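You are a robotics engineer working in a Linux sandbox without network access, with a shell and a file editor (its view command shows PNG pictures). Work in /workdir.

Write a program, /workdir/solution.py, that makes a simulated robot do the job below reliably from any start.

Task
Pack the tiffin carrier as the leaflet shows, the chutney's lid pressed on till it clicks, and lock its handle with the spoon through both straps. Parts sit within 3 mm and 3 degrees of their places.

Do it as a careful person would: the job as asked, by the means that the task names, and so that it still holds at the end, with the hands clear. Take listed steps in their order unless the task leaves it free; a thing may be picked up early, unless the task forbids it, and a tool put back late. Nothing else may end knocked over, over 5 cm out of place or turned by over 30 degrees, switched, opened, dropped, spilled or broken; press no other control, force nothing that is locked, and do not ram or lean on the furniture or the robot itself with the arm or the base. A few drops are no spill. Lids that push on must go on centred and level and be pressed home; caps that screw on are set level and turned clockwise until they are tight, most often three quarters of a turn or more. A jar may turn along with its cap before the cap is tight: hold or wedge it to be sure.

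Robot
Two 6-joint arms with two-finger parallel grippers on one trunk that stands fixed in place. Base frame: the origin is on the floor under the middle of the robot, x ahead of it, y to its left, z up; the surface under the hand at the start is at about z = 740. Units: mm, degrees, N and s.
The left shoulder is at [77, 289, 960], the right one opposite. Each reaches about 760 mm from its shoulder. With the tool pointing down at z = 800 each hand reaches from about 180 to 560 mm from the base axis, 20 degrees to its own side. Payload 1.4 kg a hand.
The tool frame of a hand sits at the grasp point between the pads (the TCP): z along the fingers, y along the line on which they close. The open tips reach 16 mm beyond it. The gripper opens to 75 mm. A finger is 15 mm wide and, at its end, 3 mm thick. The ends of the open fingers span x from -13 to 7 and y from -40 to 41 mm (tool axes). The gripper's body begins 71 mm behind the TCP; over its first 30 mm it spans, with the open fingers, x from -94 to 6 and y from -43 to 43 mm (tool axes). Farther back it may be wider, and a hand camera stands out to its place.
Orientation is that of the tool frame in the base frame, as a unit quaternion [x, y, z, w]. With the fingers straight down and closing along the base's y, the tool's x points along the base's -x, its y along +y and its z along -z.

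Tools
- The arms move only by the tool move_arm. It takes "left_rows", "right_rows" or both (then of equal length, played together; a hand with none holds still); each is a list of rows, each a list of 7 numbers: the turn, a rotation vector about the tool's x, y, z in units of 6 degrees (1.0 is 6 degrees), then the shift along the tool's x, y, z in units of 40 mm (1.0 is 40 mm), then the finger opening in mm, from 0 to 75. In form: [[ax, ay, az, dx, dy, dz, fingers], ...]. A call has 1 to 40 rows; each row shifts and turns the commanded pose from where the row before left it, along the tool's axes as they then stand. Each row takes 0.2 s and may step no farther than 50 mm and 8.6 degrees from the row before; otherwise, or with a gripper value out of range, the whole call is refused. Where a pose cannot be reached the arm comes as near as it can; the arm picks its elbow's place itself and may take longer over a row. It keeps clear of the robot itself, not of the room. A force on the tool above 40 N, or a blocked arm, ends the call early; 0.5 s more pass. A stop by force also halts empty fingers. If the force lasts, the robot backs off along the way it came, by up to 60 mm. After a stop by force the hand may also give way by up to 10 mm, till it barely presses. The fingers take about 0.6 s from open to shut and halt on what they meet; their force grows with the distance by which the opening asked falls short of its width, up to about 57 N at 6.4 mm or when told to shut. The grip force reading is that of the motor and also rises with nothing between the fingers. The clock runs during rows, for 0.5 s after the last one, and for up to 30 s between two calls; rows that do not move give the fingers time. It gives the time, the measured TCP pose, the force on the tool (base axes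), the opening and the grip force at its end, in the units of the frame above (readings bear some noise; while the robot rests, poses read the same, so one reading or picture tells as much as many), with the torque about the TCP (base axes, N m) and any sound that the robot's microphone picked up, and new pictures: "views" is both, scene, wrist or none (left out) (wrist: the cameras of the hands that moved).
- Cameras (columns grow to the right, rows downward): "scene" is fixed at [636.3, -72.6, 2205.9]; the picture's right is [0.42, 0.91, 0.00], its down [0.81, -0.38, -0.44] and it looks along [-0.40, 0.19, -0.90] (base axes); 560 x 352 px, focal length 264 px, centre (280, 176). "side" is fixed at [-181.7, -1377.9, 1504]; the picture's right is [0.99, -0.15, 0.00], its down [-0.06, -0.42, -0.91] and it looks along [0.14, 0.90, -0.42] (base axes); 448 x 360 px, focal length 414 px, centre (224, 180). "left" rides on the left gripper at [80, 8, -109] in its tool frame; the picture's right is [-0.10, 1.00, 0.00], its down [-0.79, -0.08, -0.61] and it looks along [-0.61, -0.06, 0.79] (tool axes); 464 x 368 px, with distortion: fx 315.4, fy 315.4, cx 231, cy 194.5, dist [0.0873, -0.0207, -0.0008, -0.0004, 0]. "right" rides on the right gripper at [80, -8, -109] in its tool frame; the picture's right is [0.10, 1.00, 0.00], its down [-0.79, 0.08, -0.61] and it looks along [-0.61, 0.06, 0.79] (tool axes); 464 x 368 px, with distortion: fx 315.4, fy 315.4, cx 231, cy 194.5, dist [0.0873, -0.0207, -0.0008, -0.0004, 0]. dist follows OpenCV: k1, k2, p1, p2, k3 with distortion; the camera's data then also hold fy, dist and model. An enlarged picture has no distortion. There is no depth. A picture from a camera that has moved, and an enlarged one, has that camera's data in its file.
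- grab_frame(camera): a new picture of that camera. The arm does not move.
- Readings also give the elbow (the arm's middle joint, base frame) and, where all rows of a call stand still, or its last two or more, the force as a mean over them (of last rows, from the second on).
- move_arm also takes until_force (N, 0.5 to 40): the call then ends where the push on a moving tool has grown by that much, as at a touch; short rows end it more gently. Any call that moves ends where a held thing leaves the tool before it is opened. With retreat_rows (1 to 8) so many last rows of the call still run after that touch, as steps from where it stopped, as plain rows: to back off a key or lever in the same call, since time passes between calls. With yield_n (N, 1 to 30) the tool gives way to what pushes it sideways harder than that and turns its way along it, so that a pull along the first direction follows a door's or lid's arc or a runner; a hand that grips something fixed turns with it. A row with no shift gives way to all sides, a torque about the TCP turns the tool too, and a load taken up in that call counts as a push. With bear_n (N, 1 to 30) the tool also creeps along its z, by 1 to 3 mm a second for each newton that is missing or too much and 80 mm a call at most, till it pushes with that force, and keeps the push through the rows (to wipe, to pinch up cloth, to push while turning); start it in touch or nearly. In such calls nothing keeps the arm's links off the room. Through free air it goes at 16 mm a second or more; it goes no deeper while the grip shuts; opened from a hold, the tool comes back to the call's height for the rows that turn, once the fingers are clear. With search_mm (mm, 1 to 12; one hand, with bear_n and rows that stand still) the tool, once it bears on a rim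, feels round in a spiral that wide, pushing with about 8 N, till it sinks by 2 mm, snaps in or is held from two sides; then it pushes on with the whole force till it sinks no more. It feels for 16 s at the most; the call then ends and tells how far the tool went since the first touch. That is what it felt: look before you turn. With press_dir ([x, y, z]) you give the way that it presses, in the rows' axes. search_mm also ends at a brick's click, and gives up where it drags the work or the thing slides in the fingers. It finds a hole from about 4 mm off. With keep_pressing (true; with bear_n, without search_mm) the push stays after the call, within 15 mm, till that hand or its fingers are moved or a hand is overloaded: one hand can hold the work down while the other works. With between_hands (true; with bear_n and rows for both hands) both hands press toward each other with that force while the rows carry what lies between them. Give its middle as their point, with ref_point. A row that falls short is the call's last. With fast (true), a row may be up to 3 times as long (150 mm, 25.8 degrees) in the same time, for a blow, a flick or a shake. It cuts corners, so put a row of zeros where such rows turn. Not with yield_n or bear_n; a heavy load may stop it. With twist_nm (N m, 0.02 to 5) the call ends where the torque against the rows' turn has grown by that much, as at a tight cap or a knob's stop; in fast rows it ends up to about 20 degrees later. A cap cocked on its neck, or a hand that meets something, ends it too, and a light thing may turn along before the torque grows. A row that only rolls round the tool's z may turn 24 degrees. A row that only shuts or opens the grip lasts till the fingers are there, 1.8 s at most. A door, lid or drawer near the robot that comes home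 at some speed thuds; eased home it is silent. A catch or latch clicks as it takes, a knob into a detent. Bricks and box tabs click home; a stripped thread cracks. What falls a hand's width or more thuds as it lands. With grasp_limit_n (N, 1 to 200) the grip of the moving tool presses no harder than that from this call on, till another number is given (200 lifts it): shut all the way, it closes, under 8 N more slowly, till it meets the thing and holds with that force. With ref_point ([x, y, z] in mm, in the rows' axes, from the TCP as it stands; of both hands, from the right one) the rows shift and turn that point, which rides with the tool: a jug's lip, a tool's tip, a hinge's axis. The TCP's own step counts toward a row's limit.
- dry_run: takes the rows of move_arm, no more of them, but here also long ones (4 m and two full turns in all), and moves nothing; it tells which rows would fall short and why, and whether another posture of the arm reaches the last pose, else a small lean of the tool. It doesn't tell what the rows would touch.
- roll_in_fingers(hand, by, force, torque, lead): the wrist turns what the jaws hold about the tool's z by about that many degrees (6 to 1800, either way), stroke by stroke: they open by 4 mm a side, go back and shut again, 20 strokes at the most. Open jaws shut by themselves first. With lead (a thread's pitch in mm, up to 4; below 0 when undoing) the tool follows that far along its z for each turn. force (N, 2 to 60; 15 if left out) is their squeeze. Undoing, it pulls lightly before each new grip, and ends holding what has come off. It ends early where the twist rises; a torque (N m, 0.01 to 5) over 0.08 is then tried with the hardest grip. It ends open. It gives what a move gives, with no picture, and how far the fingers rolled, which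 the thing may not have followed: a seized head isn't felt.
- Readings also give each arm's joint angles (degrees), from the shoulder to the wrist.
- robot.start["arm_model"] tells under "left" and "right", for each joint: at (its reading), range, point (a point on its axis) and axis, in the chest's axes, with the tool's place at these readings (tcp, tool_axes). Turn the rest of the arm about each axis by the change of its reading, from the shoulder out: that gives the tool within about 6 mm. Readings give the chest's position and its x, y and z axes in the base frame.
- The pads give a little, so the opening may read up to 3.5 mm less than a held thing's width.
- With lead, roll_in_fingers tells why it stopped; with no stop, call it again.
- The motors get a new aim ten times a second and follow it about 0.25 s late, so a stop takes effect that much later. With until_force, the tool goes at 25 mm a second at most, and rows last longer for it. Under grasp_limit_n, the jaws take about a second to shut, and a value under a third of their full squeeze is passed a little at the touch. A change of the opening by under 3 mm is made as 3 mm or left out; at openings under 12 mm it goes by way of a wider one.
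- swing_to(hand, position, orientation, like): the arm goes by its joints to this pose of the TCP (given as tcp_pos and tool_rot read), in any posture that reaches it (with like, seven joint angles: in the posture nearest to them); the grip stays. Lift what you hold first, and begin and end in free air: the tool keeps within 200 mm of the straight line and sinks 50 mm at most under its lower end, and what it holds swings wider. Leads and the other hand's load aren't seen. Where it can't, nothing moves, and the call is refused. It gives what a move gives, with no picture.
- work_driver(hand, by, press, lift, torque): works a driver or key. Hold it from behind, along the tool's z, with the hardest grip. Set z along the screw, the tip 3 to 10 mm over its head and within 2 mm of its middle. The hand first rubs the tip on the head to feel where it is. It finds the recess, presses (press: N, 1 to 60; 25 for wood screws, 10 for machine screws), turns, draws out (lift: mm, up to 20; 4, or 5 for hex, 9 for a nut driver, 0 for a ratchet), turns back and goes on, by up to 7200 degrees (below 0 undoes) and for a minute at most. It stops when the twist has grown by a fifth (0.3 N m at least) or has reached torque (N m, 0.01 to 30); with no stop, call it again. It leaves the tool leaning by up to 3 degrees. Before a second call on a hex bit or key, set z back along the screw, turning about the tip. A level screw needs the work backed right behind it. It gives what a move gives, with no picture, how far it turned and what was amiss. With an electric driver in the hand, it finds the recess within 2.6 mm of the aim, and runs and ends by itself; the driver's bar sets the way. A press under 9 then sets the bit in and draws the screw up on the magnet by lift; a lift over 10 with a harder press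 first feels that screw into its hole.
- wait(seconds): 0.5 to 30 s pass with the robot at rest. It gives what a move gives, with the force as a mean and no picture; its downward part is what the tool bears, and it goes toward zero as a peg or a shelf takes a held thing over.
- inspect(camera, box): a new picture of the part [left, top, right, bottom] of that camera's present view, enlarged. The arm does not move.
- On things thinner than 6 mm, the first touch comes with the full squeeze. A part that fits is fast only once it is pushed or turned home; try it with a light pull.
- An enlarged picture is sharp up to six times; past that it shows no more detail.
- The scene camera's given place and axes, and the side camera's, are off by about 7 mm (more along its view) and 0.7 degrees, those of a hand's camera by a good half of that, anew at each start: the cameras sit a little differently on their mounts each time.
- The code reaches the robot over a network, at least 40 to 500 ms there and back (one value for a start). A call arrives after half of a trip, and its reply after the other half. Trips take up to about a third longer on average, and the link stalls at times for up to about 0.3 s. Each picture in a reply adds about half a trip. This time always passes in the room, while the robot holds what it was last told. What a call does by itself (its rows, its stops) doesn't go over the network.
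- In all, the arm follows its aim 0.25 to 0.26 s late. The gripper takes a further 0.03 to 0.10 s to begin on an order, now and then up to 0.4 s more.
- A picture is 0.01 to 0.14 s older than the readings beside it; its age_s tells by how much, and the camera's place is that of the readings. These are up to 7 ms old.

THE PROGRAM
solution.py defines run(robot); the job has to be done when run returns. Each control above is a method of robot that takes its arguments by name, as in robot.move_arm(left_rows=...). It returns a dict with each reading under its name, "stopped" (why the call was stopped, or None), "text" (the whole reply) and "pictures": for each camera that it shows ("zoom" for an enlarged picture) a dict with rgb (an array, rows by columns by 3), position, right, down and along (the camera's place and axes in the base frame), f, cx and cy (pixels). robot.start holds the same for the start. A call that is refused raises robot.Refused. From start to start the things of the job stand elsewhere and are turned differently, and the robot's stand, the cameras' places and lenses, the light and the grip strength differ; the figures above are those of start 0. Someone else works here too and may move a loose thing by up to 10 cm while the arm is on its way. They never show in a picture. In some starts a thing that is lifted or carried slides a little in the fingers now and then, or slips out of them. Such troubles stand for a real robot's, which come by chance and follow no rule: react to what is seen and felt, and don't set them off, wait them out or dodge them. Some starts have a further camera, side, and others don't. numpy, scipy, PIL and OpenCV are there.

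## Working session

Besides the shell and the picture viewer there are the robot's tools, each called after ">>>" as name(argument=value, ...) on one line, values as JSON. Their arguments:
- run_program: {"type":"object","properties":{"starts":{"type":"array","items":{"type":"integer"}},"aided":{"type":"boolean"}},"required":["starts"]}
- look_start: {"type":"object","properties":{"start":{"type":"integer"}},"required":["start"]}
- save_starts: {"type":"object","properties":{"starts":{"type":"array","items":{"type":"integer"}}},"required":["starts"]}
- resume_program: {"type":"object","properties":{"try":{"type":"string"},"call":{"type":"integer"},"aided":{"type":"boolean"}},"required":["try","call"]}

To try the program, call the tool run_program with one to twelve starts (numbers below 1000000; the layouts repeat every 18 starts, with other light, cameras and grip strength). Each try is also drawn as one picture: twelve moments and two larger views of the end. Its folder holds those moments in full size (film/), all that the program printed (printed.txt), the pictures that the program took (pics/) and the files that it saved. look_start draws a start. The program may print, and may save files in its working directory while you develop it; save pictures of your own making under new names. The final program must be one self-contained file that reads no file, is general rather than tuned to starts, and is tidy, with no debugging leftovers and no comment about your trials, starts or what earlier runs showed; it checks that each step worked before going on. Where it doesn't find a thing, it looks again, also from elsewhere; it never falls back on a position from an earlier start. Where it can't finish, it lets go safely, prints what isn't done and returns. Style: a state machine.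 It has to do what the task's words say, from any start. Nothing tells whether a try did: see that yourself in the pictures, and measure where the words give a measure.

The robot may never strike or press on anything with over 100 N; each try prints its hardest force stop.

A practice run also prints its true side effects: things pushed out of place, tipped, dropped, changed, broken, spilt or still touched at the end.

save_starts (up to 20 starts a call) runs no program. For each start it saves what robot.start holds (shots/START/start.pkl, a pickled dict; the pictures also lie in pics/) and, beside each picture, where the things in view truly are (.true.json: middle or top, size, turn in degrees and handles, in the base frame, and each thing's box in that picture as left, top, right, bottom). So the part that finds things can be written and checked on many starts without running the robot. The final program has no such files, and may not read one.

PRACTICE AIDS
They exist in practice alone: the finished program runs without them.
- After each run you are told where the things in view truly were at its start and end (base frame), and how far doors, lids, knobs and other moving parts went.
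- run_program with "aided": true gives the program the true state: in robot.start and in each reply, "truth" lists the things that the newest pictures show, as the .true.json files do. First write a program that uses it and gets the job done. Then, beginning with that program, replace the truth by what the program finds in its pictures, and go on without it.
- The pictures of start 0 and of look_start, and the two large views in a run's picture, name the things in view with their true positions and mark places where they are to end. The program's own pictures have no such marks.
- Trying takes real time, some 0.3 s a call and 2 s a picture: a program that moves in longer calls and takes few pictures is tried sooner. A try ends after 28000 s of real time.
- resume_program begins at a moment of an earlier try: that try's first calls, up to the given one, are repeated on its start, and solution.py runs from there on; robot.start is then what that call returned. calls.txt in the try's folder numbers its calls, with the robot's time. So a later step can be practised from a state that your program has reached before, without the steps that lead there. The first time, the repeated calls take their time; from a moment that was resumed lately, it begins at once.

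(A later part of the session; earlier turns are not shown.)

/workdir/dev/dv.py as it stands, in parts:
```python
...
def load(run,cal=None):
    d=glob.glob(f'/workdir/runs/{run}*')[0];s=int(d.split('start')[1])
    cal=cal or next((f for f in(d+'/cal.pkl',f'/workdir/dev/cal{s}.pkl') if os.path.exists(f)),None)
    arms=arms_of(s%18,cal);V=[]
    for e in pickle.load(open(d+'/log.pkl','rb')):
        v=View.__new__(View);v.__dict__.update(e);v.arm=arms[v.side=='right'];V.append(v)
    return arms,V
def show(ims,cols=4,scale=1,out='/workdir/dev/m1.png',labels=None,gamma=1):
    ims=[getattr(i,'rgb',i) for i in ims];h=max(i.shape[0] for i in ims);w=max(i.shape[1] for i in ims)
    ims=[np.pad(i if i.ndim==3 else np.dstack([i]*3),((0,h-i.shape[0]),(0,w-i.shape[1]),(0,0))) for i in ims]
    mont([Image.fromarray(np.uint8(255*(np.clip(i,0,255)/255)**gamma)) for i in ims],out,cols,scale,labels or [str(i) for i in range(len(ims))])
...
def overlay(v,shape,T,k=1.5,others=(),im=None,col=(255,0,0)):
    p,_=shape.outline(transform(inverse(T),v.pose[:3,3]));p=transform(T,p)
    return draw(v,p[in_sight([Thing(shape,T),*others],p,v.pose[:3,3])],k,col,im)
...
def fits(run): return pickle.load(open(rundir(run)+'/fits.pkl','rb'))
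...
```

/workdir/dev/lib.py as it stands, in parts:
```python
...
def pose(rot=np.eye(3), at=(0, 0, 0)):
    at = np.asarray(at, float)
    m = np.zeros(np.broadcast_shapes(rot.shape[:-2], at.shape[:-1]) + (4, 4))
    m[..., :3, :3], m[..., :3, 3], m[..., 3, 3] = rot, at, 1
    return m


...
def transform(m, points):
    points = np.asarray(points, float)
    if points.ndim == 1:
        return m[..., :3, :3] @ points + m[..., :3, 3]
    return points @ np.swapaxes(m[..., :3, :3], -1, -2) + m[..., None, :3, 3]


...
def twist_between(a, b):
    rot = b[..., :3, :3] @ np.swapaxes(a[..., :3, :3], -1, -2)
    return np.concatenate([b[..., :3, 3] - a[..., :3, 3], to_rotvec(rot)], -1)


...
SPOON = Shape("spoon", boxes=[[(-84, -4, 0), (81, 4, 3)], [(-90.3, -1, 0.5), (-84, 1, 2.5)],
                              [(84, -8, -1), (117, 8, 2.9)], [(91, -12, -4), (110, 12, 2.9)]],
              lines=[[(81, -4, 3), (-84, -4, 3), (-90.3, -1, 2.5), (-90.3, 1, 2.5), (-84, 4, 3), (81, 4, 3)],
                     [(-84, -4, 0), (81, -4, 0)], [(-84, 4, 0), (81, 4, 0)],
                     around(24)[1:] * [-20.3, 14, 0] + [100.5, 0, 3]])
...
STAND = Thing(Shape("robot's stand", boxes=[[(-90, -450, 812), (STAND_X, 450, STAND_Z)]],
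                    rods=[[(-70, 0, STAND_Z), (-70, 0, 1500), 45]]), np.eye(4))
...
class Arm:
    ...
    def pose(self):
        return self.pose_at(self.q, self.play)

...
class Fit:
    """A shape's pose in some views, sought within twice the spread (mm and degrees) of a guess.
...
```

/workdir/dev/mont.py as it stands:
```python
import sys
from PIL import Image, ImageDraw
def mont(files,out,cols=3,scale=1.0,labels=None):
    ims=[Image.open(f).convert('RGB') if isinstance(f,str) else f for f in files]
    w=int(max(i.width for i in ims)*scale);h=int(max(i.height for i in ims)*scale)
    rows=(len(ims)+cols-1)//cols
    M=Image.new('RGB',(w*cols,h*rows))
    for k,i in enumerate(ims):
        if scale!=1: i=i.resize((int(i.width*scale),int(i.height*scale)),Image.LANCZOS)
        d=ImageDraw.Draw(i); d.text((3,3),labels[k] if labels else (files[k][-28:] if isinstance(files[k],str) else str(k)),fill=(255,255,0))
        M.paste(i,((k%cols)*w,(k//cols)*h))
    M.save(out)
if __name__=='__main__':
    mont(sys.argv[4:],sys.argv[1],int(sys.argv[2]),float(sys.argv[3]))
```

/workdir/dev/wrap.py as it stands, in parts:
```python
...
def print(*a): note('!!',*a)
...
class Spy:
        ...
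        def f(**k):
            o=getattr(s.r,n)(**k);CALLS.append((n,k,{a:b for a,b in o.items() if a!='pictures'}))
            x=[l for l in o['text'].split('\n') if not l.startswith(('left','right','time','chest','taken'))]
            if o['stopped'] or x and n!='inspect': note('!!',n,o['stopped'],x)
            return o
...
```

```bash
cd /workdir; cat src/h_room.py src/g_find.py
```

```text
# ----------------------------------------------------------------------------------------------
# The room: clearances, routes and viewpoints
# ----------------------------------------------------------------------------------------------

LIFT = 55 * EZ
PARKED = np.array([-25.0, -10, 90, 60, 90, 0])
UNSURVEYED = Shape("unsurveyed space", boxes=[[(150, -900, 900), (900, 900, 915)], [(650, -900, 900), (660, 900, 1030)],
                                              [(300, 660, 900), (900, 900, 990)]])
NEIGHBOURS = Shape("things beside the job", boxes=[[(330, 5, 0), (1200, 900, 100)], [(330, 80, 0), (1200, 900, 250)]])
ROOM_FOR_HAND = Shape("hand", boxes=[[(-105, -70, -170), (120, 70, -45)], [(-70, -60, -45), (20, 60, 25)]])


class Room:
    """What is known to stand on the table, and how the arms get past it."""

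    def __init__(self, arms):
        self.arms, self.things, self.frame, self.bare = arms, [], None, None
        self.fixtures = [STAND, Thing(UNSURVEYED, np.eye(4))]
        self.floor = UNSURVEYED.boxes[0][1, 2]
        self.rng = np.random.default_rng(0)

    def other(self, arm):
        return self.arms[arm is self.arms[0]]

    def on_carrier(self, at):
        return length((at - self.frame.pose)[:2, 3]) < 55

    def way_off(self, shape, at):
        """The straight move that frees a thing from where it sits."""
        if not self.on_carrier(at):
            return LIFT
        if shape is SPOON:
            return (180 - (at - self.frame.pose)[:3, 3] @ at[:3, 0]) * at[:3, 0]
        if shape in (TIN, LID, HANDLE):
            return (self.frame.pose[2, 3] + FRAME.top + 12 - at[2, 3]) * EZ
        return 35 * EZ if shape is CAP else LIFT

    def loads(self):
        """The things in the hands, where they now are."""
        for arm in self.arms:
            if arm.held:
                arm.held.pose = arm.pose @ arm.grasp
        return [arm.held for arm in self.arms if arm.held]

    def body_of(self, arm, hand=ROOM_FOR_HAND):
        """An arm as things that are in the other one's way."""
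        joints = arm.chain.frames(arm.q)[1]
        links = Shape("arm", rods=[[a, b, 55] for a, b in itertools.pairwise(joints[:4])],
                      balls=[[p, (70, 70, 70)] for p in joints[2:5]])
        held = [Thing(arm.held.shape, arm.pose @ arm.grasp)] if arm.held else []
        return [Thing(links, np.eye(4)), Thing(hand, arm.pose), *held]

    def screening(self, arm):
        """The parts of the robot that may be in the way of an arm's camera."""
        return [STAND, *self.body_of(self.other(arm), Hand(self.other(arm).width))[:2]]

    def clearance(self, tools, opening, without=None, held=None, most=12):
        """How far the hand at these poses, with a thing held in its frame, stays from the things."""
        things = [thing for thing in self.things if thing is not without]
        skin = np.vstack([np.zeros((0, 3))] + [thing.skin for thing in things])
        gaps = gap_to(things, transform(tools, finger_corners(opening)[:, :3].reshape(-1, 3)), most).min(1)
        for first in range(0, len(tools), 100):
            local = transform(inverse(tools[first:first + 100]), skin)
            i, j = np.nonzero(np.all(np.abs(local - [8, 0, -92]) < np.add([102, 64, 108], most), axis=-1))
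            np.minimum.at(gaps, first + i, Hand(opening).distance(local[i, j]))
            if held and things:
                gaps[first:first + 100] = np.minimum(gaps[first:first + 100], gap_to([held], local, most).min(1))
        return gaps

    def elbow_room(self, arm, q, opening, held=None, most=40):
        """How far the arm in these postures stays from the fixtures, the other arm and its own shoulder,
        and how far its forearm stays from the things."""
        tools, joints, _ = arm.chain.frames(arm.link_angles(q))
        load = [transform(held.pose, held.shape.skin[::3])] if held else []
        points = transform(tools, np.vstack([hand_points(opening), *load]))
        motor = 1.6 * joints[:, 4:5] - 0.6 * transform(tools, [WRIST])
        forearm = np.concatenate([np.linspace(joints[:, 2], joints[:, 3], 7, axis=1), motor], 1)
        own = np.concatenate([joints[:, :1] - 20 * EZ, np.linspace(joints[:, 1], joints[:, 2], 7, axis=1)], 1)
        around_it = self.fixtures + self.body_of(self.other(arm))
        return np.min([gap_to(around_it, points, most).min(1),
                       gap_to(around_it + self.things, forearm, most + 42).min(1) - 42,
                       length(points[:, :, None] - own[:, None]).min((1, 2)) - 45], axis=0)

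    def leeway(self, arm, q, most=40):
        """How far the arm in these postures, as it now is, stays from everything."""
        opening, tools = max(arm.width, arm.opening), arm.pose_at(q)
        held = arm.held and Thing(arm.held.shape, arm.grasp)
        points = np.vstack([hand_points(opening), *([transform(held.pose, held.shape.skin)] if held else [])])
        return np.min([self.elbow_room(arm, q, opening, held, most), self.clearance(tools, opening, None, held, most),
                       transform(tools, points)[..., 2].min(1) - self.floor], axis=0)

    def postures(self, arm, count):
        """Random postures with the hand over the table."""
        q = self.rng.uniform([-45, -50, 45, -75, 25, -105], [95, 70, 160, 80, 155, 105], (count, 6))
        tools = arm.chain.forward(q)
        x, y, z = tools[:, :3, 3].T
        return q[(x > 190) & (np.abs(y) < 620) & (z > 955) & (z < 1200) & (tools[:, 2, 2] < 0.3)]

    def risks(self, arm, q):
        """Weights of postures, so that things are carried low and well inside the table's edges."""
        spots = arm.chain.forward(q)[:, :3, 3]
        return 1 + bool(arm.held) * (edge_risk(spots) + np.maximum(0, spots[:, 2] - 800) / 100)

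    def route(self, arm, goal):
        """The shortest way to a posture, of some random ones, that keeps well clear of everything."""
        ends = np.array([arm.q, goal])
        raised = [[q] + [r for r in arm.joints_for(pose(at=np.outer([50, 110], EZ)) @ arm.pose_at(q))
                         if arm.chain.margin(r) > 0] + [q - [0, 12, 0, 0, 0, 0]] for q in ends]
        routes = [[a, b] for a in raised[0] for b in raised[1]]
        for a, b in routes * 14:
            via = (a + b) / 2 + self.rng.normal(size=6) * self.rng.uniform(0, 1) * [25, 20, 20, 15, 10, 20]
            via[1] -= self.rng.uniform(0, 25)
            if arm.chain.margin(via) > 0:
                routes.append([a, via, b])
        paths = [joint_path([ends[0], *vias, goal], 2.5) for vias in routes]
        lengths = [length(np.diff(path, axis=0) * [1, 1, 0.7, 0.4, 0.4, 0.2]) @ self.risks(arm, path[1:]) for path in paths]
        at_ends = self.leeway(arm, ends) - 1.5
        for wanted, most_tilt in ((30, 14), (16, 25)):
            for i in np.argsort(lengths):
                tools = arm.pose_at(paths[i])
                if arm.held and arm.held.shape is CUP and tilt_of(tools @ arm.grasp).max() > most_tilt:
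                    continue
                gone = np.abs(paths[i][:, None] - ends).max(-1)
                needed = np.minimum(wanted, (at_ends + 0.5 * gone).min(1))
                if all(np.all(self.leeway(arm, paths[i][k::4]) >= needed[k::4]) for k in range(4)):
                    return [q for q in routes[i] if np.abs(q - ends).max(1).min() > 0] + [goal]
        raise Setback("no free way for the %s arm" % arm.side)

    def travel(self, arm, goal):
        if np.abs(goal - arm.q).max() > 1:
            arm.swing(*self.route(arm, goal), step=3 if arm.held else 5)

    def park(self):
        for arm in self.arms:
            if not arm.held:
                self.travel(arm, PARKED)

    def viewpoint(self, arm, points, eyes):
        """A posture, and its worth, from which the camera sees points well and not as from other eyes."""
        middle, count = points.mean(0), 4000
        nearest = np.clip(3.4 * length(points - middle).max(), 200, 360)
        ways = unit(self.rng.normal(size=(count, 3)) + 1.3 * EZ)
        ranges = nearest + self.rng.exponential(70, count)
        sideways = unit(np.cross(ways, self.rng.normal(size=(count, 3))))
        rots = np.stack([sideways, np.cross(sideways, ways), -ways], -1) @ turn(EX, -15)
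        cameras = pose(rots, middle + ranges[:, None] * ways)
        q = arm.joints_for(cameras @ inverse(arm.mount), rounds=3)
        worth = -ranges / 400 - 3 * (ways[:, 2] - 0.8) ** 2 - np.abs(q - arm.q).max(1) / 400
        for eye in eyes:
            worth -= 1.5 * np.clip(ways @ unit(eye - middle), 0, 1) ** 4
        index = np.flatnonzero(arm.chain.margin(q) > 3)
        index = index[np.argsort(-worth[index])[:400]]
        index = index[self.leeway(arm, q[index]) > 25][:40] if len(index) else index
        if not len(index):
            return None, -np.inf
        hiding, some = self.things + self.loads() + self.screening(arm), thinned(points, 40)
        seen = [in_sight(hiding, some, camera[:3, 3]) & in_picture(camera, some) for camera in cameras[index]]
        worth = worth[index] + 3 * np.mean(seen, axis=1)
        return q[index[worth.argmax()]], worth.max()

    def sighting(self, arm, tool, points):
        """A posture with the hand close to a pose, and turned like it, whose camera sees some points."""
        steps = np.arange(-140, 141, 28)
        offsets = grid(steps, steps, [0, 35, 70, 120])
        tools, points = pose(at=offsets) @ tool, thinned(points, 40)
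        local, eye = transform(inverse(tools), points), arm.mount[:3, 3]
        x, y, z = np.moveaxis(transform(inverse(arm.mount), local), -1, 0)
        seen = (np.abs(x) < 0.68 * z) & (y > -0.56 * z) & (y < 0.3 * z)
        for reach in range(80, 150, 4):
            seen[seen] = Hand(arm.width).distance(eye + reach * unit(local[seen] - eye)) > 2
        if arm.held:
            seen[seen] = in_sight([Thing(arm.held.shape, arm.grasp)], local[seen], eye)
        worth = np.minimum(seen.mean(1), 0.85) - length(offsets) / 450
        q = arm.joints_for(tools)
        index = np.flatnonzero(arm.chain.margin(q) > 1)
        index = index[np.argsort(-worth[index])[:120]]
        index = index[self.leeway(arm, q[index]) > 14]
        if not len(index):
            raise Setback("the %s hand cannot get a view there" % arm.side)
        return q[index[0]]

    def views_of(self, points, count, earlier=()):
        """Pictures of some points from different sides, taken by whichever hands are empty."""
        views = []
        for _ in range(count + 3):
            eyes = [view.pose[:3, 3] for view in [*earlier, *views]]
            options = [(*self.viewpoint(arm, points, eyes), arm) for arm in self.arms if not arm.held]
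            q, _, arm = max(options, key=lambda option: option[1])
            if q is not None:
                with suppress(Setback):
                    self.travel(arm, q)
                    views.append(arm.look_at(points))
                    views[-1].screening = self.screening(arm)
            if len(views) == count:
                return views
        raise Setback("no hand can get a view")

    def tour(self, with_leaflet):
        """Pictures of the whole table."""
        views = []
        for arm in self.arms:
            self.park()
            for q in [] if arm.held else self.survey_postures(arm, with_leaflet):
                with suppress(Setback):
                    self.travel(arm, q)
                    views.append(arm.look())
        self.park()
        return views

    def survey_postures(self, arm, with_leaflet):
        """Postures from which the camera sees the arm's side of the table a few times over, and
        others, as unlike as can be, from which it sees the print of the leaflet behind the things."""
        q = self.postures(arm, 16000)
        q = q[self.leeway(arm, q) > 35]
        cameras = arm.pose_at(q) @ arm.mount
        table = grid(np.arange(170, 790, 40), arm.sign * np.arange(-80, 680, 40), [TABLE_Z])
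        ways = table - cameras[:, None, :3, 3]
        worth = in_picture(cameras, table) * unit(ways)[..., 2] ** 2 / np.maximum(length(ways), 330) ** 2
        worth /= worth.max(0) + 1e-12
        chosen, seen = [], np.zeros(len(table))
        for _ in range(13):
            chosen.append(np.argmax(np.sqrt(worth) @ (seen + 0.15) ** -2))
            seen += worth[chosen[-1]]
        backdrop = grid([800], np.arange(-150, 351, 50), [820, 880, 940])
        facing = np.flatnonzero(in_picture(cameras, backdrop).mean(1) > 0.6)
        for _ in range(12 * with_leaflet):
            unlike = length(((q[facing, None] - q[chosen[12:]]) / q[facing].std(0))).min(1)
            chosen.append(facing[unlike.argmax()])
        tour = [arm.q]
        while chosen:
            tour.append(q[chosen.pop(np.abs(q[chosen] - tour[-1]).max(1).argmin())])
        return tour[1:]


def edge_risk(spots):
    """Grows toward the table's near edges, over which a thing could roll."""
    return np.maximum(0, np.maximum(290 - spots[:, 0], -230 - spots[:, 1])) / 25


def in_picture(cameras, points):
    """Whether hand cameras at these poses show the points beyond their open fingers."""
    x, y, z = np.moveaxis(transform(inverse(cameras), points), -1, 0)
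    return (y > -0.56 * z) & (np.abs(x) < 0.67 * z) & ((y < -0.15 * z) | (np.abs(x) < 0.22 * z) & (y < 0.3 * z))


# ----------------------------------------------------------------------------------------------
# Finding things: patches of the right colour and size seen from above, then their outlines
# ----------------------------------------------------------------------------------------------

TABLE_TINT = (0, 0, -0.1), (0.09, 0.09, 0.35)
STEEL = (0.16, 0.05, 0.7), (0.09, 0.09, 0.45)
# For each shape: its tint with that tint's spread, and the height on it at which it shows.
COLOURS = {
    FRAME: (*STEEL, 3), TIN: (*STEEL, 47), LID: (*STEEL, 17), SPOON: (*STEEL, 2),
    HANDLE: ((0.12, 0.07, -0.55), (0.1, 0.1, 0.25), 38), REST: ((0.5, -0.3, -0.3), (0.15, 0.25, 0.45), 3),
    PADDU: ((0.64, -0.52, -0.4), (0.15, 0.22, 0.4), 13), IDLI: ((0.18, 0.04, 0.73), (0.08, 0.08, 0.28), 10),
    LADDU: ((0.41, -1.25, 0.33), (0.15, 0.55, 0.35), 15), CUP: ((-0.12, -0.88, 0.29), (0.08, 0.25, 0.3), 25),
    CAP: ((-0.65, -0.43, 0.46), (0.24, 0.14, 0.3), 11)}
CONTENTS = (CUP, CAP, PADDU, IDLI, LADDU)
ROUND = (TIN, LID, *CONTENTS)
WHOLE_TABLE = np.array([[150, -560], [860, 720]])
CELL = 3.0


def table_colour(views):
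    spots = grid(np.arange(250, 650, 10), np.arange(-300, 500, 10), [TABLE_Z])
    pixels = [view.project(spots) for view in views]
    return np.median(np.vstack([sample(view.smooth, p[view.shows(p)]) for view, p in zip(views, pixels)]), axis=0)


def likeness(colour, views, spots):
    """How well what is seen at some spots agrees with a colour, from 0 to 1."""
    tint, spread = colour[:2]
    total, count = np.zeros(len(spots)), np.full(len(spots), 1e-3)
    for view in views:
        forward, _, steepness = unit(view.pose[:3, 3] - spots).T
        past_stand = (spots[:, 0] - STAND_X) * steepness + (STAND_Z - spots[:, 2]) * forward > 0
        index = np.flatnonzero((steepness > 0.5) & past_stand)
        pixels = view.project(spots[index])
        seen = view.shows(pixels)
        index, weight = index[seen], steepness[index[seen]] ** 4
        total[index] += weight * np.exp(-0.5 * np.sum(((view.tints(pixels[seen]) - tint) / spread) ** 2, 1))
        count[index] += weight
    return total / count


def patches(shape, views, area, z):
    """Poses at which a shape would cover a patch of its colour, with their scores."""
    xs, ys = (np.arange(low, high, CELL) for low, high in np.transpose(area))
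    height = COLOURS[shape][2]
    field = likeness(COLOURS[shape], views, grid(xs, ys, [z + height])).reshape(len(xs), -1).astype(np.float32)
    steps = CELL * np.arange(-int(shape.radius / CELL) - 4, int(shape.radius / CELL) + 5)
    cells, disc = grid(steps, steps, [height]), shape in ROUND or shape is FRAME
    yaws, scores = [0] if disc else np.arange(0, 360 if shape is SPOON else 180, 3), []
    for yaw in yaws:
        gaps = length(cells[:, :2]) - shape.radius if disc else shape.distance(cells @ turn(EZ, yaw))
        inside, beside = gaps < 0.5, (gaps > 2) & (gaps < 10)
        kernel = (inside / inside.sum() - beside / beside.sum()).reshape(len(steps), -1)
        scores.append(cv2.filter2D(field, -1, kernel, borderType=cv2.BORDER_CONSTANT))
    best, turns = np.max(scores, 0), np.argmax(scores, 0)
    peaks = np.argwhere((best == ndimage.maximum_filter(best, 13)) & (best > 0.12))
    return [(best[i, j], upright([xs[i], ys[j], z], yaws[turns[i, j]])) for i, j in peaks]


def best_views(views, thing, count):
    points = transform(thing.pose, thing.shape.skin[::5])
    worth = [view.shows(view.project(points)).mean() ** 2 * unit(view.pose[:3, 3] - thing.middle)[2]
             / length(view.pose[:3, 3] - thing.middle) for view in views]
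    return [views[i] for i in np.argsort(worth)[::-1][:count]]


def likely_poses(shape, views, others, area, levels=()):
    """The patches that none of the other things accounts for, the best first."""
    levels = [TABLE_Z + 2, *levels] + [TABLE_Z + 15] * (shape is SPOON)
    free = [(score, guess) for z in levels for score, guess in patches(shape, views, area, z)
            if not any(overlap(Thing(shape, guess), thing) for thing in others)]
    return sorted(free, key=lambda patch: -patch[0])


def find(shape, views, others, count=1, area=WHOLE_TABLE, near=None, levels=()):
    """Up to so many things of a shape that are none of the others, and not far from a place."""
    rated = []
    for score, guess in likely_poses(shape, views, others, area, levels)[:count + 3]:
        chosen = best_views(views, Thing(shape, guess), 6)
        spread = [3, 3, 2.5, 0, 0, 0 if shape in ROUND else 2]
        if shape is FRAME:
            guess = with_straps(Fit(FRAME_FOOT, guess, chosen, spread).pose, chosen)
        fit = Fit(shape, guess, chosen, spread, others)
        far = 0 if near is None else np.clip((length(fit.pose[:3, 3] - near) - 480) / 150, 0, 0.4)
        merit = fit.support + score - far
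        if fit.support > 0.75 and fit.seen > 0.4 and merit > 1.17:
            rated.append((merit + fit.support, Thing(shape, fit.pose)))
    things = []
    for _, thing in sorted(rated, key=lambda item: -item[0]):
        if not any(overlap(thing, other) for other in things):
            things.append(thing)
    return things[:count]


def overlap(thing, other):
    fits_in = other.shape in (TIN, LID, FRAME) and thing.shape in CONTENTS
    if fits_in or {thing.shape, other.shape} == {SPOON, REST}:
        return False
    return min(other.distance(thing.pose[:3, 3]), thing.distance(other.pose[:3, 3])) < 8


def with_straps(foot, views):
    """The pose of the frame, given that of its round foot: turned so that its straps lie on edges."""
    def on_edges(at):
        return EdgeProfiles(STRAP_EDGES, at, views, np.zeros(6), at, (), 0).nearest(np.zeros(7), 2.5)[1].sum()

    return max((foot @ upright([0, 0, 0], yaw) for yaw in range(0, 180, 2)), key=on_edges)


def find_carrier(rim_height, views, others, area):
    """The pose of the frame, from the ring of edges that the uppermost rim on it makes."""
    xs, ys = (np.arange(low, high, 1.5) for low, high in np.transpose(area))
    spots, field = grid(xs, ys, [TABLE_Z + rim_height]), 0
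    for view in views:
        slope = np.sqrt(sum(np.sum(d**2, -1) for d in np.gradient(view.smooth, axis=(0, 1)))) / view.grain
        field += sample(np.float32(slope**2 / (slope**2 + 9)), view.project(spots)) * view.shows(view.project(spots))
    ring = np.float32(np.abs(1.5 * np.hypot(*np.ogrid[-45:46, -45:46]) - 59) < 2)
    scores = cv2.filter2D(np.float32(field).reshape(len(xs), -1), -1, ring - ring.mean(), borderType=cv2.BORDER_CONSTANT)
    peaks = np.flatnonzero(scores == ndimage.maximum_filter(scores, 13))
    for x, y, _ in spots[peaks[np.argsort(-scores.flat[peaks])[:8]]]:
        stack = Thing(Shape("stack", rings=[(0, 58, 0, rim_height)]), shift(x, y, TABLE_Z))
        if not any(overlap(stack, other) for other in others):
            fit = Fit(FRAME, with_straps(stack.pose, views), views, [2, 2, 1, 0, 0, 2], [stack, *others])
            if fit.support > 0.75 and fit.seen > 0.3:
                return fit.pose
    return None


def levelling(things):
    """The small correction of the calibrated frame that puts the things' feet on the table."""
    feet = np.array([thing.pose[:3, 3] for thing in things if not thing.shape.soft and thing.shape is not SPOON])
    middle = feet.mean(0)
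    spots = feet[:, :2] - middle[:2]
    slope = np.linalg.solve(spots.T @ spots + 60**2 * np.eye(2), spots.T @ feet[:, 2])
    return pose(from_rotvec(np.degrees([-slope[1], slope[0], 0])), [*middle[:2], TABLE_Z]) @ shift(*-middle)


def find_leaflet(points, rng):
    """The leaflet's stand, from the features that lie in a plane leaning away from the robot."""
    points = points[np.all((points > [500, -600, TABLE_Z + 5]) & (points < [1200, 600, 1100]), axis=1)]
    a, b, c = points[rng.integers(0, len(points), (3, 300))]
    normals = unit(np.cross(b - a, c - a))
    inside = np.abs(np.einsum("nij,nj->ni", points - a[:, None], normals)) < 3
    sheet = points[inside[np.argmax(inside.sum(1) * (np.abs(normals[:, 0]) > 0.3))]]
    normal = np.linalg.svd(sheet - sheet.mean(0), full_matrices=False)[2][2]
    normal = normal * np.sign(normal[2])
    across = unit(np.cross(EZ, normal))
    at = pose(np.c_[across, np.cross(normal, across), normal], sheet.mean(0))
    low, high = np.percentile(transform(inverse(at), sheet), [0.5, 99.5], axis=0)
    return Thing(Shape("leaflet", boxes=[[low - [35, 80, 60], high + [35, 35, 0]]]), at)


def bare_spots(views, things):
    """Spots where nothing but known things stands, with the radius that is flat there."""
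    xs, ys = (np.arange(low, high, 5) for low, high in WHOLE_TABLE.T)
    spots = grid(xs, ys, [TABLE_Z])
    steel = [thing for thing in things if thing.shape in (TIN, LID, HANDLE, CUP, CAP)]
    bare = (likeness(TABLE_TINT, views, spots) > 0.4) | (gap_to(steel, spots, 20) < 15)
    bare = ndimage.median_filter(bare.reshape(len(xs), -1), 3)
    radii = 5 * ndimage.distance_transform_edt(np.pad(bare, 1))[1:-1, 1:-1]
    table = np.c_[spots, radii.ravel()].reshape(len(xs), -1, 4)[::4, ::4].reshape(-1, 4)
    spots = np.vstack([table] + [[*thing.pose[:3, 3], 32] for thing in things if thing.shape.soft])
    return spots[:, :3], spots[:, 3]
```

```bash
cd /workdir; cat dev/wrap.py dev/dv.py dev/sf.py dev/tr.sh dev/b.sh dev/build.py; tail -40 runs/036_start0/trace.txt
```

```text
_run=run
CALLS=[];FITS=[];TRACE=open('trace.txt','w')
np.set_printoptions(suppress=True,linewidth=170,precision=1)
import re
CALL0=[0]
import builtins
def print(*a): note('!!',*a)
def note(*a): builtins.print(re.sub(' +',' ',' '.join(map(str,(CALL0[0]+len(CALLS),)+a))).replace('[ ','[').replace(' ]',']').replace('-0. ','0 ').replace('. ',' '),file=TRACE,flush=True)
class Spy:
    def __init__(s,r): s.r=r;s.start=r.start;s.Refused=r.Refused
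    def __getattr__(s,n):
        def f(**k):
            o=getattr(s.r,n)(**k);CALLS.append((n,k,{a:b for a,b in o.items() if a!='pictures'}))
            x=[l for l in o['text'].split('\n') if not l.startswith(('left','right','time','chest','taken'))]
            if o['stopped'] or x and n!='inspect': note('!!',n,o['stopped'],x)
            return o
        return f
def hook(cls,name,after):
    old=getattr(cls,name)
    def new(*a,**k):
        r=old(*a,**k);after(r,*a,**k);return r
    setattr(cls,name,new)
def _seen(v,*a,**k): v.n=len(LOG);keep(v,'',call=len(CALLS))
hook(Arm,'look',_seen);hook(Arm,'look_at',_seen)
QUIET=[0]
def _fit(r,f,shape,guess,views,spread,others=(),axes=None):
    if QUIET[0]: return
    ns=[getattr(v,'n',-1) for v in views]
    FITS.append(dict(shape=shape.name,guess=guess,views=ns,spread=spread,others=[(t.shape.name,t.pose) for t in others],axes=axes,parts=[(t.shape.name,t.pose) for t in getattr(shape,"parts",[])],**f.__dict__))
    note('F%d'%(len(FITS)-1),shape.name,ns,f.pose[:3,3],'d',twist_between(guess,f.pose),'sup %.2f seen %.2f'%(f.support,f.seen),f.doubt)
hook(Arm,'bear',lambda r,a,rest,pt,f:note('bear',f[2],transform(a.pose,pt)-transform(a.pose_at(rest),pt),a.q-rest,'F',a.force))
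hook(Fit,'__init__',_fit)
hook(Arm,'settle',lambda r,a,g,*x,**k:note('settle %.1f'%r,a.side[0],g[:3,3],twist_between(g,a.pose),'F',a.force))
hook(Arm,'fingers',lambda r,a,*x,**k:note('fingers',a.side[0],x,a.width,a.reply[a.side+'_finger_force']))
def run(robot):
    try: _run(Spy(robot))
    finally: save();pickle.dump(CALLS,open('calls.pkl','wb'));pickle.dump(FITS,open('fits.pkl','wb'))
import sys,pickle,glob,os,time; sys.path.insert(0,'/workdir/dev')
import lib; from lib import *
from mont import mont
from PIL import Image
np.set_printoptions(suppress=True,linewidth=170,precision=2)
class Rb: pass
def arms_of(s=0,cal=None):
    r=Rb(); r.start=pickle.load(open(f'/workdir/shots/{s}/start.pkl','rb'))
    arms=[Arm(r,h) for h in('left','right')]
    if cal:
        for a,c in zip(arms,pickle.load(open(cal,'rb'))): a.offsets,a.base_error,a.flex,a.mount=c
    return arms
def load(run,cal=None):
    d=glob.glob(f'/workdir/runs/{run}*')[0];s=int(d.split('start')[1])
    cal=cal or next((f for f in(d+'/cal.pkl',f'/workdir/dev/cal{s}.pkl') if os.path.exists(f)),None)
    arms=arms_of(s%18,cal);V=[]
    for e in pickle.load(open(d+'/log.pkl','rb')):
        v=View.__new__(View);v.__dict__.update(e);v.arm=arms[v.side=='right'];V.append(v)
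    return arms,V
def show(ims,cols=4,scale=1,out='/workdir/dev/m1.png',labels=None,gamma=1):
    ims=[getattr(i,'rgb',i) for i in ims];h=max(i.shape[0] for i in ims);w=max(i.shape[1] for i in ims)
    ims=[np.pad(i if i.ndim==3 else np.dstack([i]*3),((0,h-i.shape[0]),(0,w-i.shape[1]),(0,0))) for i in ims]
    mont([Image.fromarray(np.uint8(255*(np.clip(i,0,255)/255)**gamma)) for i in ims],out,cols,scale,labels or [str(i) for i in range(len(ims))])
def draw(v,pts,k=2,col=(255,0,0),im=None,line=False):
    im=cv2.resize(v.rgb,None,fx=k,fy=k,interpolation=cv2.INTER_CUBIC) if im is None else im
    u=np.round(((v.project(np.asarray(pts,float))+.5)*k-.5)*16).astype(np.int32)
    if line: cv2.polylines(im,[u],False,col,1,cv2.LINE_AA,4)
    else:
        for p in u: cv2.circle(im,tuple(map(int,p)),10,col,-1,cv2.LINE_AA,4)
    return im
def rect(v,T,xr,yr,res=.2,step=10,gamma=.6):
    """warp onto plane z=0 of pose T, x to the right, y up; with grid ticks"""
    xs=np.arange(xr[0],xr[1],res);ys=np.arange(yr[1],yr[0],-res);X,Y=np.meshgrid(xs,ys)
    u=v.project(transform(T,np.c_[X.ravel(),Y.ravel(),0*X.ravel()])).reshape(*X.shape,2).astype(np.float32)
    im=cv2.remap(v.rgb,u,None,cv2.INTER_CUBIC);im=np.uint8(255*(im/255)**gamma);o=im.copy()
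    for x in range(int(np.ceil(xr[0]/step))*step,int(xr[1]),step):
        c=int(round((x-xr[0])/res));cv2.line(o,(c,0),(c,9999),(255,0,0),1);cv2.putText(im,str(x),(c+1,im.shape[0]-3),0,.35,(255,255,0));cv2.putText(o,str(x),(c+1,im.shape[0]-3),0,.35,(255,255,0))
    for y in range(int(np.ceil(yr[0]/step))*step,int(yr[1]),step):
        c=int(round((yr[1]-y)/res));cv2.line(o,(0,c),(9999,c),(255,0,0),1);cv2.putText(im,str(y),(0,c-1),0,.35,(255,255,0));cv2.putText(o,str(y),(0,c-1),0,.35,(255,255,0))
    return cv2.addWeighted(im,.75,o,.25,0)
def plane(x,y,at=(0,0,0)): return pose(np.array([x,y,np.cross(x,y)]).T,at)
def overlay(v,shape,T,k=1.5,others=(),im=None,col=(255,0,0)):
    p,_=shape.outline(transform(inverse(T),v.pose[:3,3]));p=transform(T,p)
    return draw(v,p[in_sight([Thing(shape,T),*others],p,v.pose[:3,3])],k,col,im)
def say(f,n=''): print(n,f.pose[:3,3],to_rotvec(f.pose[:3,:3]@turn(EZ,-heading_of(f.pose[:3,0])))[:2],round(heading_of(f.pose[:3,0]),2),'sup %.2f seen %.2f'%(f.support,f.seen),f.doubt)
import json
SURV={0:'011_start0',7:'011_start7',**{s:f'012_start{s}' for s in(3,4,8,11,13,17)}}
def truth(s):
    seen={}
    for f in glob.glob(f'/workdir/shots/{s%18}/pics/*.true.json'):
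        for t in json.load(open(f))['things']: seen[tuple(t['centre'])]=t
    K=dict(frame=FRAME,tin=TIN,lid=LID,dumpling=PADDU,idli=IDLI,laddu=LADDU,cup=CUP,handle=HANDLE)
    return [Thing(K[t['name'].split()[-1]],upright(np.array(t['centre'])-[0,0,t['size'][2]/2],t['yaw'])) for t in seen.values()]
SH={s.name:s for s in COLOURS}
def things_of(s): return [Thing(SH[n],p) for n,p in pickle.load(open(f'/workdir/dev/things{s}.pkl','rb'))]
exec(open('/workdir/dev/util.py').read())
def scene(s):
    arms=arms_of(s%18);room=Room(arms);load_scene(arms,room,s)
    for a in arms: a.q=PARKED.copy()
    return arms,room
def hpr(T):
    h,r,p=Rotation.from_matrix(T[:3,:3]@FINGERS_DOWN).as_euler('ZXY',degrees=True);return [round(h),round(-p),round(r)]
def rundir(run): return glob.glob(f'/workdir/runs/{run}*')[0]
def fits(run): return pickle.load(open(rundir(run)+'/fits.pkl','rb'))
ALLSH={s.name:s for s in vars(lib).values() if isinstance(s,Shape)}
def shape_of(f): return ALLSH[f['shape']]
def refit_log(f,V,shape=None,guess=None,spread=None):
    vs=[V[n] for n in f['views']]
    for v in vs:
        if 'screening' not in v.__dict__: v.screening=[STAND]+[Thing(Hand(w),h) for w,h in getattr(v,'scr',[])]
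    g=f['guess'] if guess is None else guess
    r=Fit(shape or shape_of(f),g,vs,f['spread'] if spread is None else spread,[Thing(ALLSH[s],p) for s,p in f['others'] if s in ALLSH],f['axes']);r.d=twist_between(g,r.pose);return r
"""sf.py RUN F3 F5 12 ... [-cN] : shows fits (overlay) and plain views"""
from dv import *
run=sys.argv[1];arms,V=load(run);F=fits(run);ims=[];lab=[];cols=3;k=1.2;gam=.7
for a in sys.argv[2:]:
    if a[:2]=='-c': cols=int(a[2:])
    elif a[:2]=='-k': k=float(a[2:])
    elif a[:2]=='-g': gam=float(a[2:])
for a in sys.argv[2:]:
    if a[0]=='F':
        f=F[int(a[1:])]
        for n in f['views']: ims.append(overlay(V[n],shape_of(f),f['pose'],k,[Thing(ALLSH[s],p) for s,p in f['others'] if s in ALLSH]));lab.append(f'{a} v{n}')
    elif a[0]!='-': ims.append(cv2.resize(V[int(a)].rgb,None,fx=k,fy=k,interpolation=cv2.INTER_CUBIC));lab.append(a)
show(ims,min(cols,len(ims)),labels=lab,gamma=gam)
#!/bin/bash
# tr.sh RUN [ntail]
for d in /workdir/runs/$1*; do echo $d | sed 's/.*runs.//'; grep -E "${G:-==|!!}" $d/trace.txt | cut -c1-${W:-130} | sed 's/== //' | awk '/PLACED/{sub(/.*PLACED/,"");printf " ->%s",$0;next}{printf "\n%s",$0}'; echo; tail -n ${2:-3} $d/trace.txt | cut -c1-130; done
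#!/bin/bash
cd /workdir; [ -n "$1" ] && echo "$1" > dev/cfg.json; python3 dev/build.py dev/util.py dev/e9.py dev/wrap.py && python3 -m py_compile solution.py
import sys,glob
s=''.join(open(f).read() for f in sorted(glob.glob('/workdir/src/*.py')))
open('/workdir/dev/lib.py','w').write(s)
if sys.argv[1:]!=['-']:
    open('/workdir/solution.py','w').write(s.rstrip('\n')+'\n'+''.join('\n\n'+open(f).read() for f in sys.argv[1:]))
1196 -- bring 0
1199 F0 spoon [0] [432.3 -132.5 891.9] d [-3.2 -0.7 0.9 0.6 0 1.8] sup 0.65 seen 0.67 [0.2 0.1 0.3 0.5 0.1 0.3]
1199 F1 spoon [0] [432.5 -133.4 902.8] d [-2.9 -1.7 11.7 6.7 -0.1 1.7] sup 0.78 seen 0.58 [0.4 0.1 0.8 0.8 0.6 0.3]
1199 F2 spoon [0] [432.8 -134.6 903.7] d [-2.6 -2.8 12.6 6.8 -0.6 1.7] sup 0.78 seen 0.57 [0.9 0.2 1.7 1 0.9 0.4]
1200 settle 0.7 r [454.6 -238.8 900.8] [-0.5 0.4 -0.3 0 0.2 0.2] F [-3.9 -1.2 -1.3]
1202 !! Setback: the spoon has slid in the fingers
```

```bash
cd /workdir; cat dev/e9.py dev/util.py; cat runs/035_start0/trace.txt | cut -c1-170; export OMP_NUM_THREADS=1 OPENBLAS_NUM_THREADS=1; cd dev; python3 sf.py 036 0 F0 F1 -k1.3
```

```text
def run(robot):
    import json,glob,time
    cfg=json.load(open('/workdir/dev/cfg.json'))
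    if 'resume' in cfg:
        p,name=load_state(sorted(glob.glob('/workdir/runs/%s*/state%04d*'%tuple(cfg['resume'])),key=os.path.getmtime)[0],robot);state=getattr(p,cfg.get('state',name));CALL0[0]=cfg['resume'][1]
        p.__dict__.setdefault('unchecked',None);exec(cfg.get('exec',''))
    else:
        p=Packer(robot);state=p.survey
        if cfg.get('scene'):
            s=next(s for s in(0,3,4,7,8,11,13,17) if pickle.load(open(f'/workdir/shots/{s}/start.pkl','rb'))['left_tcp_pos']==robot.start['left_tcp_pos'])
            load_scene(p.arms,p.room,s);p.room.park();state=p.orient
    while state:
        n=state.__name__;QUIET[0]=n=='survey'
        p.survey_views=p.survey_views if not p.room.frame else []
        dump_state((p,n),'state%04d_%s.pkl'%(CALL0[0]+len(CALLS),n),robot)
        if n=='choose' and len(p.packed)>=cfg.get('upto',99) or sum(p.setbacks.values())>cfg.get('setbacks',99): break
        if n=='fetch': m=p.move;note('== MOVE',p.number,m.thing.shape.name,m.arm.side[0],hpr(m.to_thing[-1]),hpr(m.to_place[-1]),'m%.1f'%m.merit,'' if p.direct else 'RELAY')
        else: note('--',n,round(time.process_time()))
        state=p.step(state)
        if n=='check' and p.direct and state==p.choose: t=p.move.thing;note('== PLACED' if p.number in p.packed else '!! OFF',transform(inverse(p.place(p.number)),t.pose[:3,3]),'t%.1f'%tilt_of(t.pose),[k for k in range(p.number) if k not in p.packed] or '')
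def hpr(T):
    h,r,p=Rotation.from_matrix(T[:3,:3]@FINGERS_DOWN).as_euler('ZXY',degrees=True);return '%d,%d,%d'%(round(h),round(-p),round(r))
import pickle, os
PARK=np.array([-25,-10,90,60,90,0.])
LOG=[];KEPT=[]
def calibrated(robot,s):
    arms=[Arm(robot,h) for h in('left','right')]
    for a,c in zip(arms,pickle.load(open(f'/workdir/dev/cal{s}.pkl','rb'))): a.offsets,a.base_error,a.flex,a.mount=c
    return arms
def keep(v,tag,**kw):
    LOG.append(dict({k:x for k,x in v.__dict__.items() if k not in('arm','screening')},side=v.arm.side,tag=tag,**kw));KEPT.append(v);return v
def save():
    for e,v in zip(LOG,KEPT): e['scr']=[(t.shape.opening,t.pose) for t in v.screening[2:]];e['pose']=v.pose;e['hand']=v.hand
    pickle.dump(LOG,open('log.pkl','wb'))
def zoom(a,p,r,tag,**kw):
    cam=a.pose@a.mount;l=transform(inverse(cam),np.array(p,float));f=l[:2]/l[2];r2=f@f
    u=315.4*f*(1+.0873*r2-.0207*r2*r2)+[231,194.5];h=max(31,315.4*r/l[2])*np.array([1.26,1])
    return keep(a.look(np.r_[np.maximum(u-h,0),np.minimum(u+h,[464,368])]),tag,**kw)
def viewq(a,target,eye,zmin=950,n=30000,seed=0):
    rng=np.random.default_rng(seed);target=np.array(target,float)
    E=eye+rng.normal(size=(n,3))*rng.uniform(0,80,(n,1));d=unit(target-E)
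    l=unit(np.c_[rng.uniform(-.4,.4,n),rng.uniform(-.42,-.25,n),np.ones(n)])
    def basis(z,x): x=unit(x-z*(x*z).sum(-1,keepdims=True));return np.stack([x,np.cross(z,x),z],-1)
    T=pose(basis(d,rng.normal(size=(n,3)))@basis(l,EX).swapaxes(1,2),E)@inverse(a.mount)
    q=a.chain.backward(T);ok=(a.chain.margin(q)>8)&(transform(T,[[0,0,16],[-94,0,-71],[100,0,-109],[-44,0,-200]])[:,:,2].min(1)>zmin)
    i=np.argmin(np.where(ok,length(E-eye)+.2*np.nan_to_num(np.abs(q-a.q).max(1)),1e9));return a.joints_for(T[i])
def safe_swing(a,q,zmin=940):
    for via in ([],[np.r_[(q[0]+a.q[0])/2,-10,80,50,90,(q[5]+a.q[5])/2]]):
        z=a.chain.forward(joint_path([a.q,*via,q],4))[:,2,3]
        if z.min()>=min(zmin,z[0],z[-1])-1: break
    a.swing(*via,q);a.robot.wait(seconds=.5)
def load_scene(arms,room,s):
    d=pickle.load(open(f'/workdir/dev/scene{s}.pkl','rb'));SH={x.name:x for x in COLOURS}
    for a,c in zip(arms,d['arms']): a.__dict__.update(c)
    room.things=[Thing(SH[n],p) for n,p in d['things']];room.bare=(np.vstack([d['bare'][0]]+[t.pose[:3,3] for t in room.things if t.shape.soft]),np.r_[d['bare'][1],[32 for t in room.things if t.shape.soft]]);room.frame=room.things[0];room.floor=TABLE_Z
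    room.fixtures[1:]=[Thing(Shape('leaflet',boxes=d['leaf'][0]),d['leaf'][1]),Thing(NEIGHBOURS,shift(0,max(t.skin[:,1].max() for t in room.things),TABLE_Z))]
def _named():
    g=globals();return {n:o for n,o in g.items() if isinstance(o,(Shape,Thing)) or isinstance(o,type) and o.__module__==Shape.__module__}
def dump_state(obj,f,robot):
    ids={id(o):n for n,o in _named().items()};ids[id(robot)]='robot'
    class Pk(pickle.Pickler):
        def persistent_id(s,o): return ids.get(id(o))
    with open(f,'wb') as h: Pk(h).dump(obj)
def load_state(f,robot=None):
    d=dict(_named(),robot=robot)
    class U(pickle.Unpickler):
        def persistent_load(s,n): return d[n]
    return U(open(f,'rb')).load()
1172 -- choose 1
1174 == MOVE 16 spoon r 90,25,-5 101,25,-5 m-0.5 
1175 fingers r (44,) 43.9 0.1
1177 F0 spoon [0] [573.1 -61.8 755.5] d [0.6 1 0.5 0 0 0.1] sup 1.00 seen 0.86 [0.1 0.5 0.4 0 0 0.1]
1181 settle 0.8 r [570.8 -177.9 795.6] [0.1 -0.4 0.3 0.2 0.8 0.1] F [3 0.8 -0.3]
1182 F1 spoon [1] [573 -63.9 755.9] d [-0.1 -1.6 0.1 0 0 0.] sup 1.00 seen 0.87 [0.1 0.4 0.3 0 0 0.1]
1186 settle 0.6 r [571.6 -173.9 781.1] [0 0.3 -0.5 -0.1 0.6 0.2] F [-0.2 -0.1 0.3]
1187 settle 1.0 r [572.4 -169.5 766.4] [-1 0 0.2 0.1 0.3 -0.1] F [-1.6 -0.9 1.]
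1188 fingers r (19, 200) 25.7 54.9
1190 settle 1.3 r [568.5 -179.1 801.9] [-1.1 -0.5 -0.6 -0.2 0.3 -0.] F [1.5 -0.3 -1.6]
1191 settle 1.6 r [568.9 -188.2 828.5] [1.3 -0.3 0.9 -0.2 -0.1 0.1] F [4.6 0.8 -1.7]
1193 F2 spoon [2] [570.1 -81 818.8] d [1 0.3 0.4 0 1.2 -0.5] sup 1.00 seen 0.65 [0.4 0.1 0.6 0.5 0.1 0.3]
1193 -- sight 1
1196 F3 frame [3] [401.6 43.3 739.7] d [-0.3 0.9 0.7 0 0 -0.3] sup 0.91 seen 0.37 [0.1 0.2 0.4 0 0 0.1]
1196 F4 frame [3] [401.6 43.3 739.7] d [0 0 0 0 0 -0.3] sup 0.90 seen 0.38 [0.1 0.1 0 0 0 0.1]
1196 -- bring 3
1199 F5 spoon [4] [436 -133.4 893.1] d [0 0 2.3 1.8 0.3 -0.1] sup 0.95 seen 0.67 [0.4 0.1 0.6 0.6 0.1 0.3]
1199 -- thread 3
1200 settle 0.2 r [453.2 -231.1 904.2] [-0.1 -0.1 -0.4 0.2 0 -0.] F [3.3 0.1 -0.2]
1206 F6 frame [5] [402.8 43.3 739.1] d [1.2 0.1 -0.7 0 0 0.] sup 0.99 seen 0.19 [0.5 0.3 0.6 0 0 0.4]
1206 F7 frame [6] [401.5 43.2 739.6] d [-0.1 -0.1 -0.1 0 0 0.8] sup 0.98 seen 0.25 [0.7 0.6 0.8 0 0 0.3]
1206 F8 frame [5, 6] [401.4 43.1 739.7] d [-0.3 -0.2 0 0 0 0.6] sup 0.96 seen 0.44 [0.3 0.1 0 0 0 0.3]
1206 F9 spoon [5, 6] [434 -127.5 888.] d [0.1 -1.5 -4 -2.1 0.9 0.1] sup 0.97 seen 0.50 [0.4 0.4 0.7 0.9 0.3 0.4]
1221 settle 2.9 r [450.6 -218.8 904.7] [1 -2 -0.8 -0.3 -0.1 0.] F [-0.7 -1.1 0.]
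1225 settle 7.5 r [450.2 -214.6 904.2] [0.9 -6 -1.5 -0.7 0 -0.4] F [1.7 -2 -0.1]
1225 !! Setback: the spoon is held up
```

View /workdir/dev/m1.png

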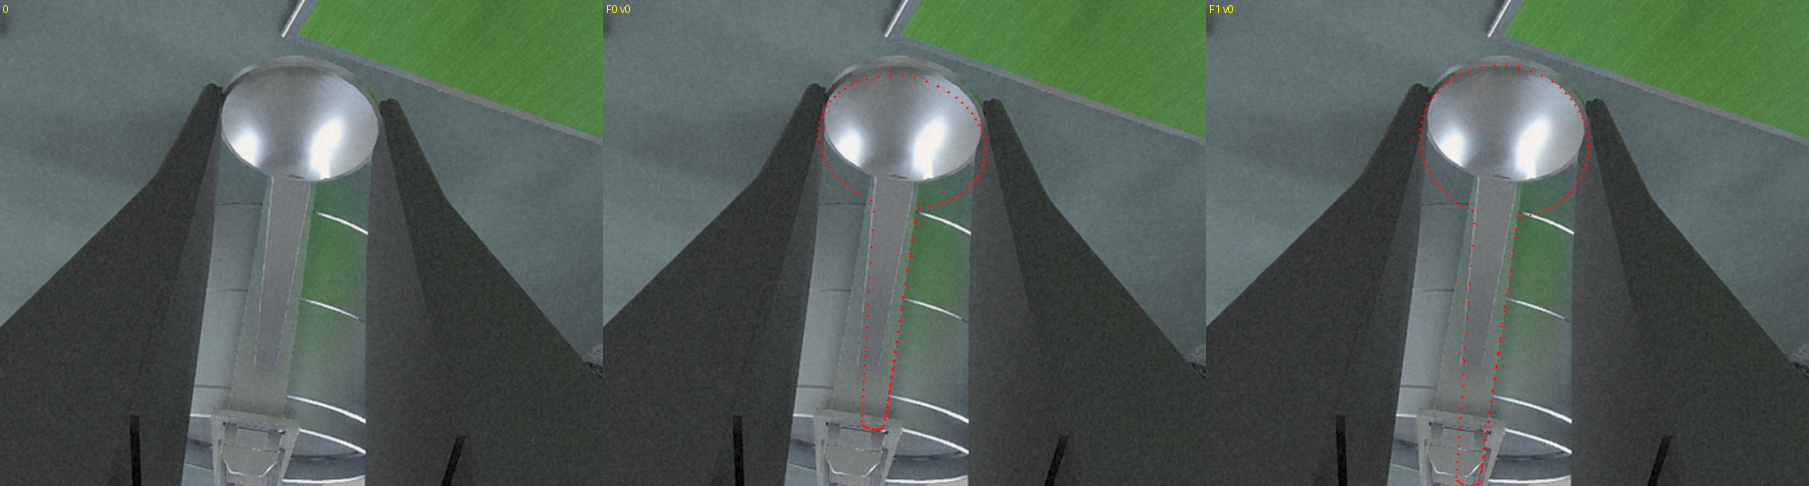

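```bash
cd /workdir/dev; export OMP_NUM_THREADS=1 OPENBLAS_NUM_THREADS=1; cat > t1.py <<'E'
from dv import *
ims=[]
for run,k in(('036',0),('035',2),('035',5)):
    arms,V=load(run);F=fits(run);f=F[k]
    ax=f['axes']
    ax=pose(ax[:3,:3],transform(f['guess'],[100.5,0,2]))
    for sp in([1,.3,1,1,8,1],):
        v=V[f['views'][0]];v.screening=[STAND]
        r=Fit(SPOON,f['guess'],[v],np.array(sp),[],ax);print(run,twist_between(f['guess'],r.pose),transform(r.pose,[100.5,0,2])-ax[:3,3],r.support,r.doubt)
        ims.append(overlay(v,SPOON,r.pose,1.3))
show(ims,3,gamma=.7)
E
python3 t1.py; cat ../runs/036_start0/calls.txt | tail -12 | cut -c1-200; cat ../runs/035_start0/calls.txt | sed -n 1190,1202p | cut -c1-200
```

```text
036 [-3.   -1.41 12.89  7.31  0.42  1.74] [-0.05 -0.21  0.19] 0.7954545454545454 [0.5  0.1  0.78 0.68 0.57 0.26]
035 [ 0.98  0.5   0.34 -0.03  0.82 -0.54] [0.05 0.51 0.4 ] 0.9893617021276596 [0.41 0.1  0.61 0.49 0.11 0.23]
035 [-0.01 -0.06  2.36  1.87  0.08 -0.11] [-0.21 -0.12 -0.89] 0.9509803921568627 [0.41 0.09 0.62 0.52 0.12 0.23]
1191 2313.9 s move_arm
1192 2315.1 s move_arm
1193 2315.2 s inspect
1194 2321.8 s move_arm
1195 2321.9 s inspect
1196 2327.4 s move_arm
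1197 2331.1 s move_arm
1198 2332.3 s move_arm
1199 2332.4 s inspect
1200 2333.9 s move_arm
1201 2335.1 s move_arm
1202 2336.3 s move_arm
1190 2311.2 s move_arm
1191 2313.4 s move_arm
1192 2314.6 s move_arm
1193 2314.7 s inspect
1194 2321.3 s move_arm
1195 2321.4 s inspect
1196 2326.9 s move_arm
1197 2331.0 s move_arm
1198 2332.2 s move_arm
1199 2332.3 s inspect
1200 2333.9 s move_arm
1201 2339.9 s move_arm
1202 2340.0 s inspect
```

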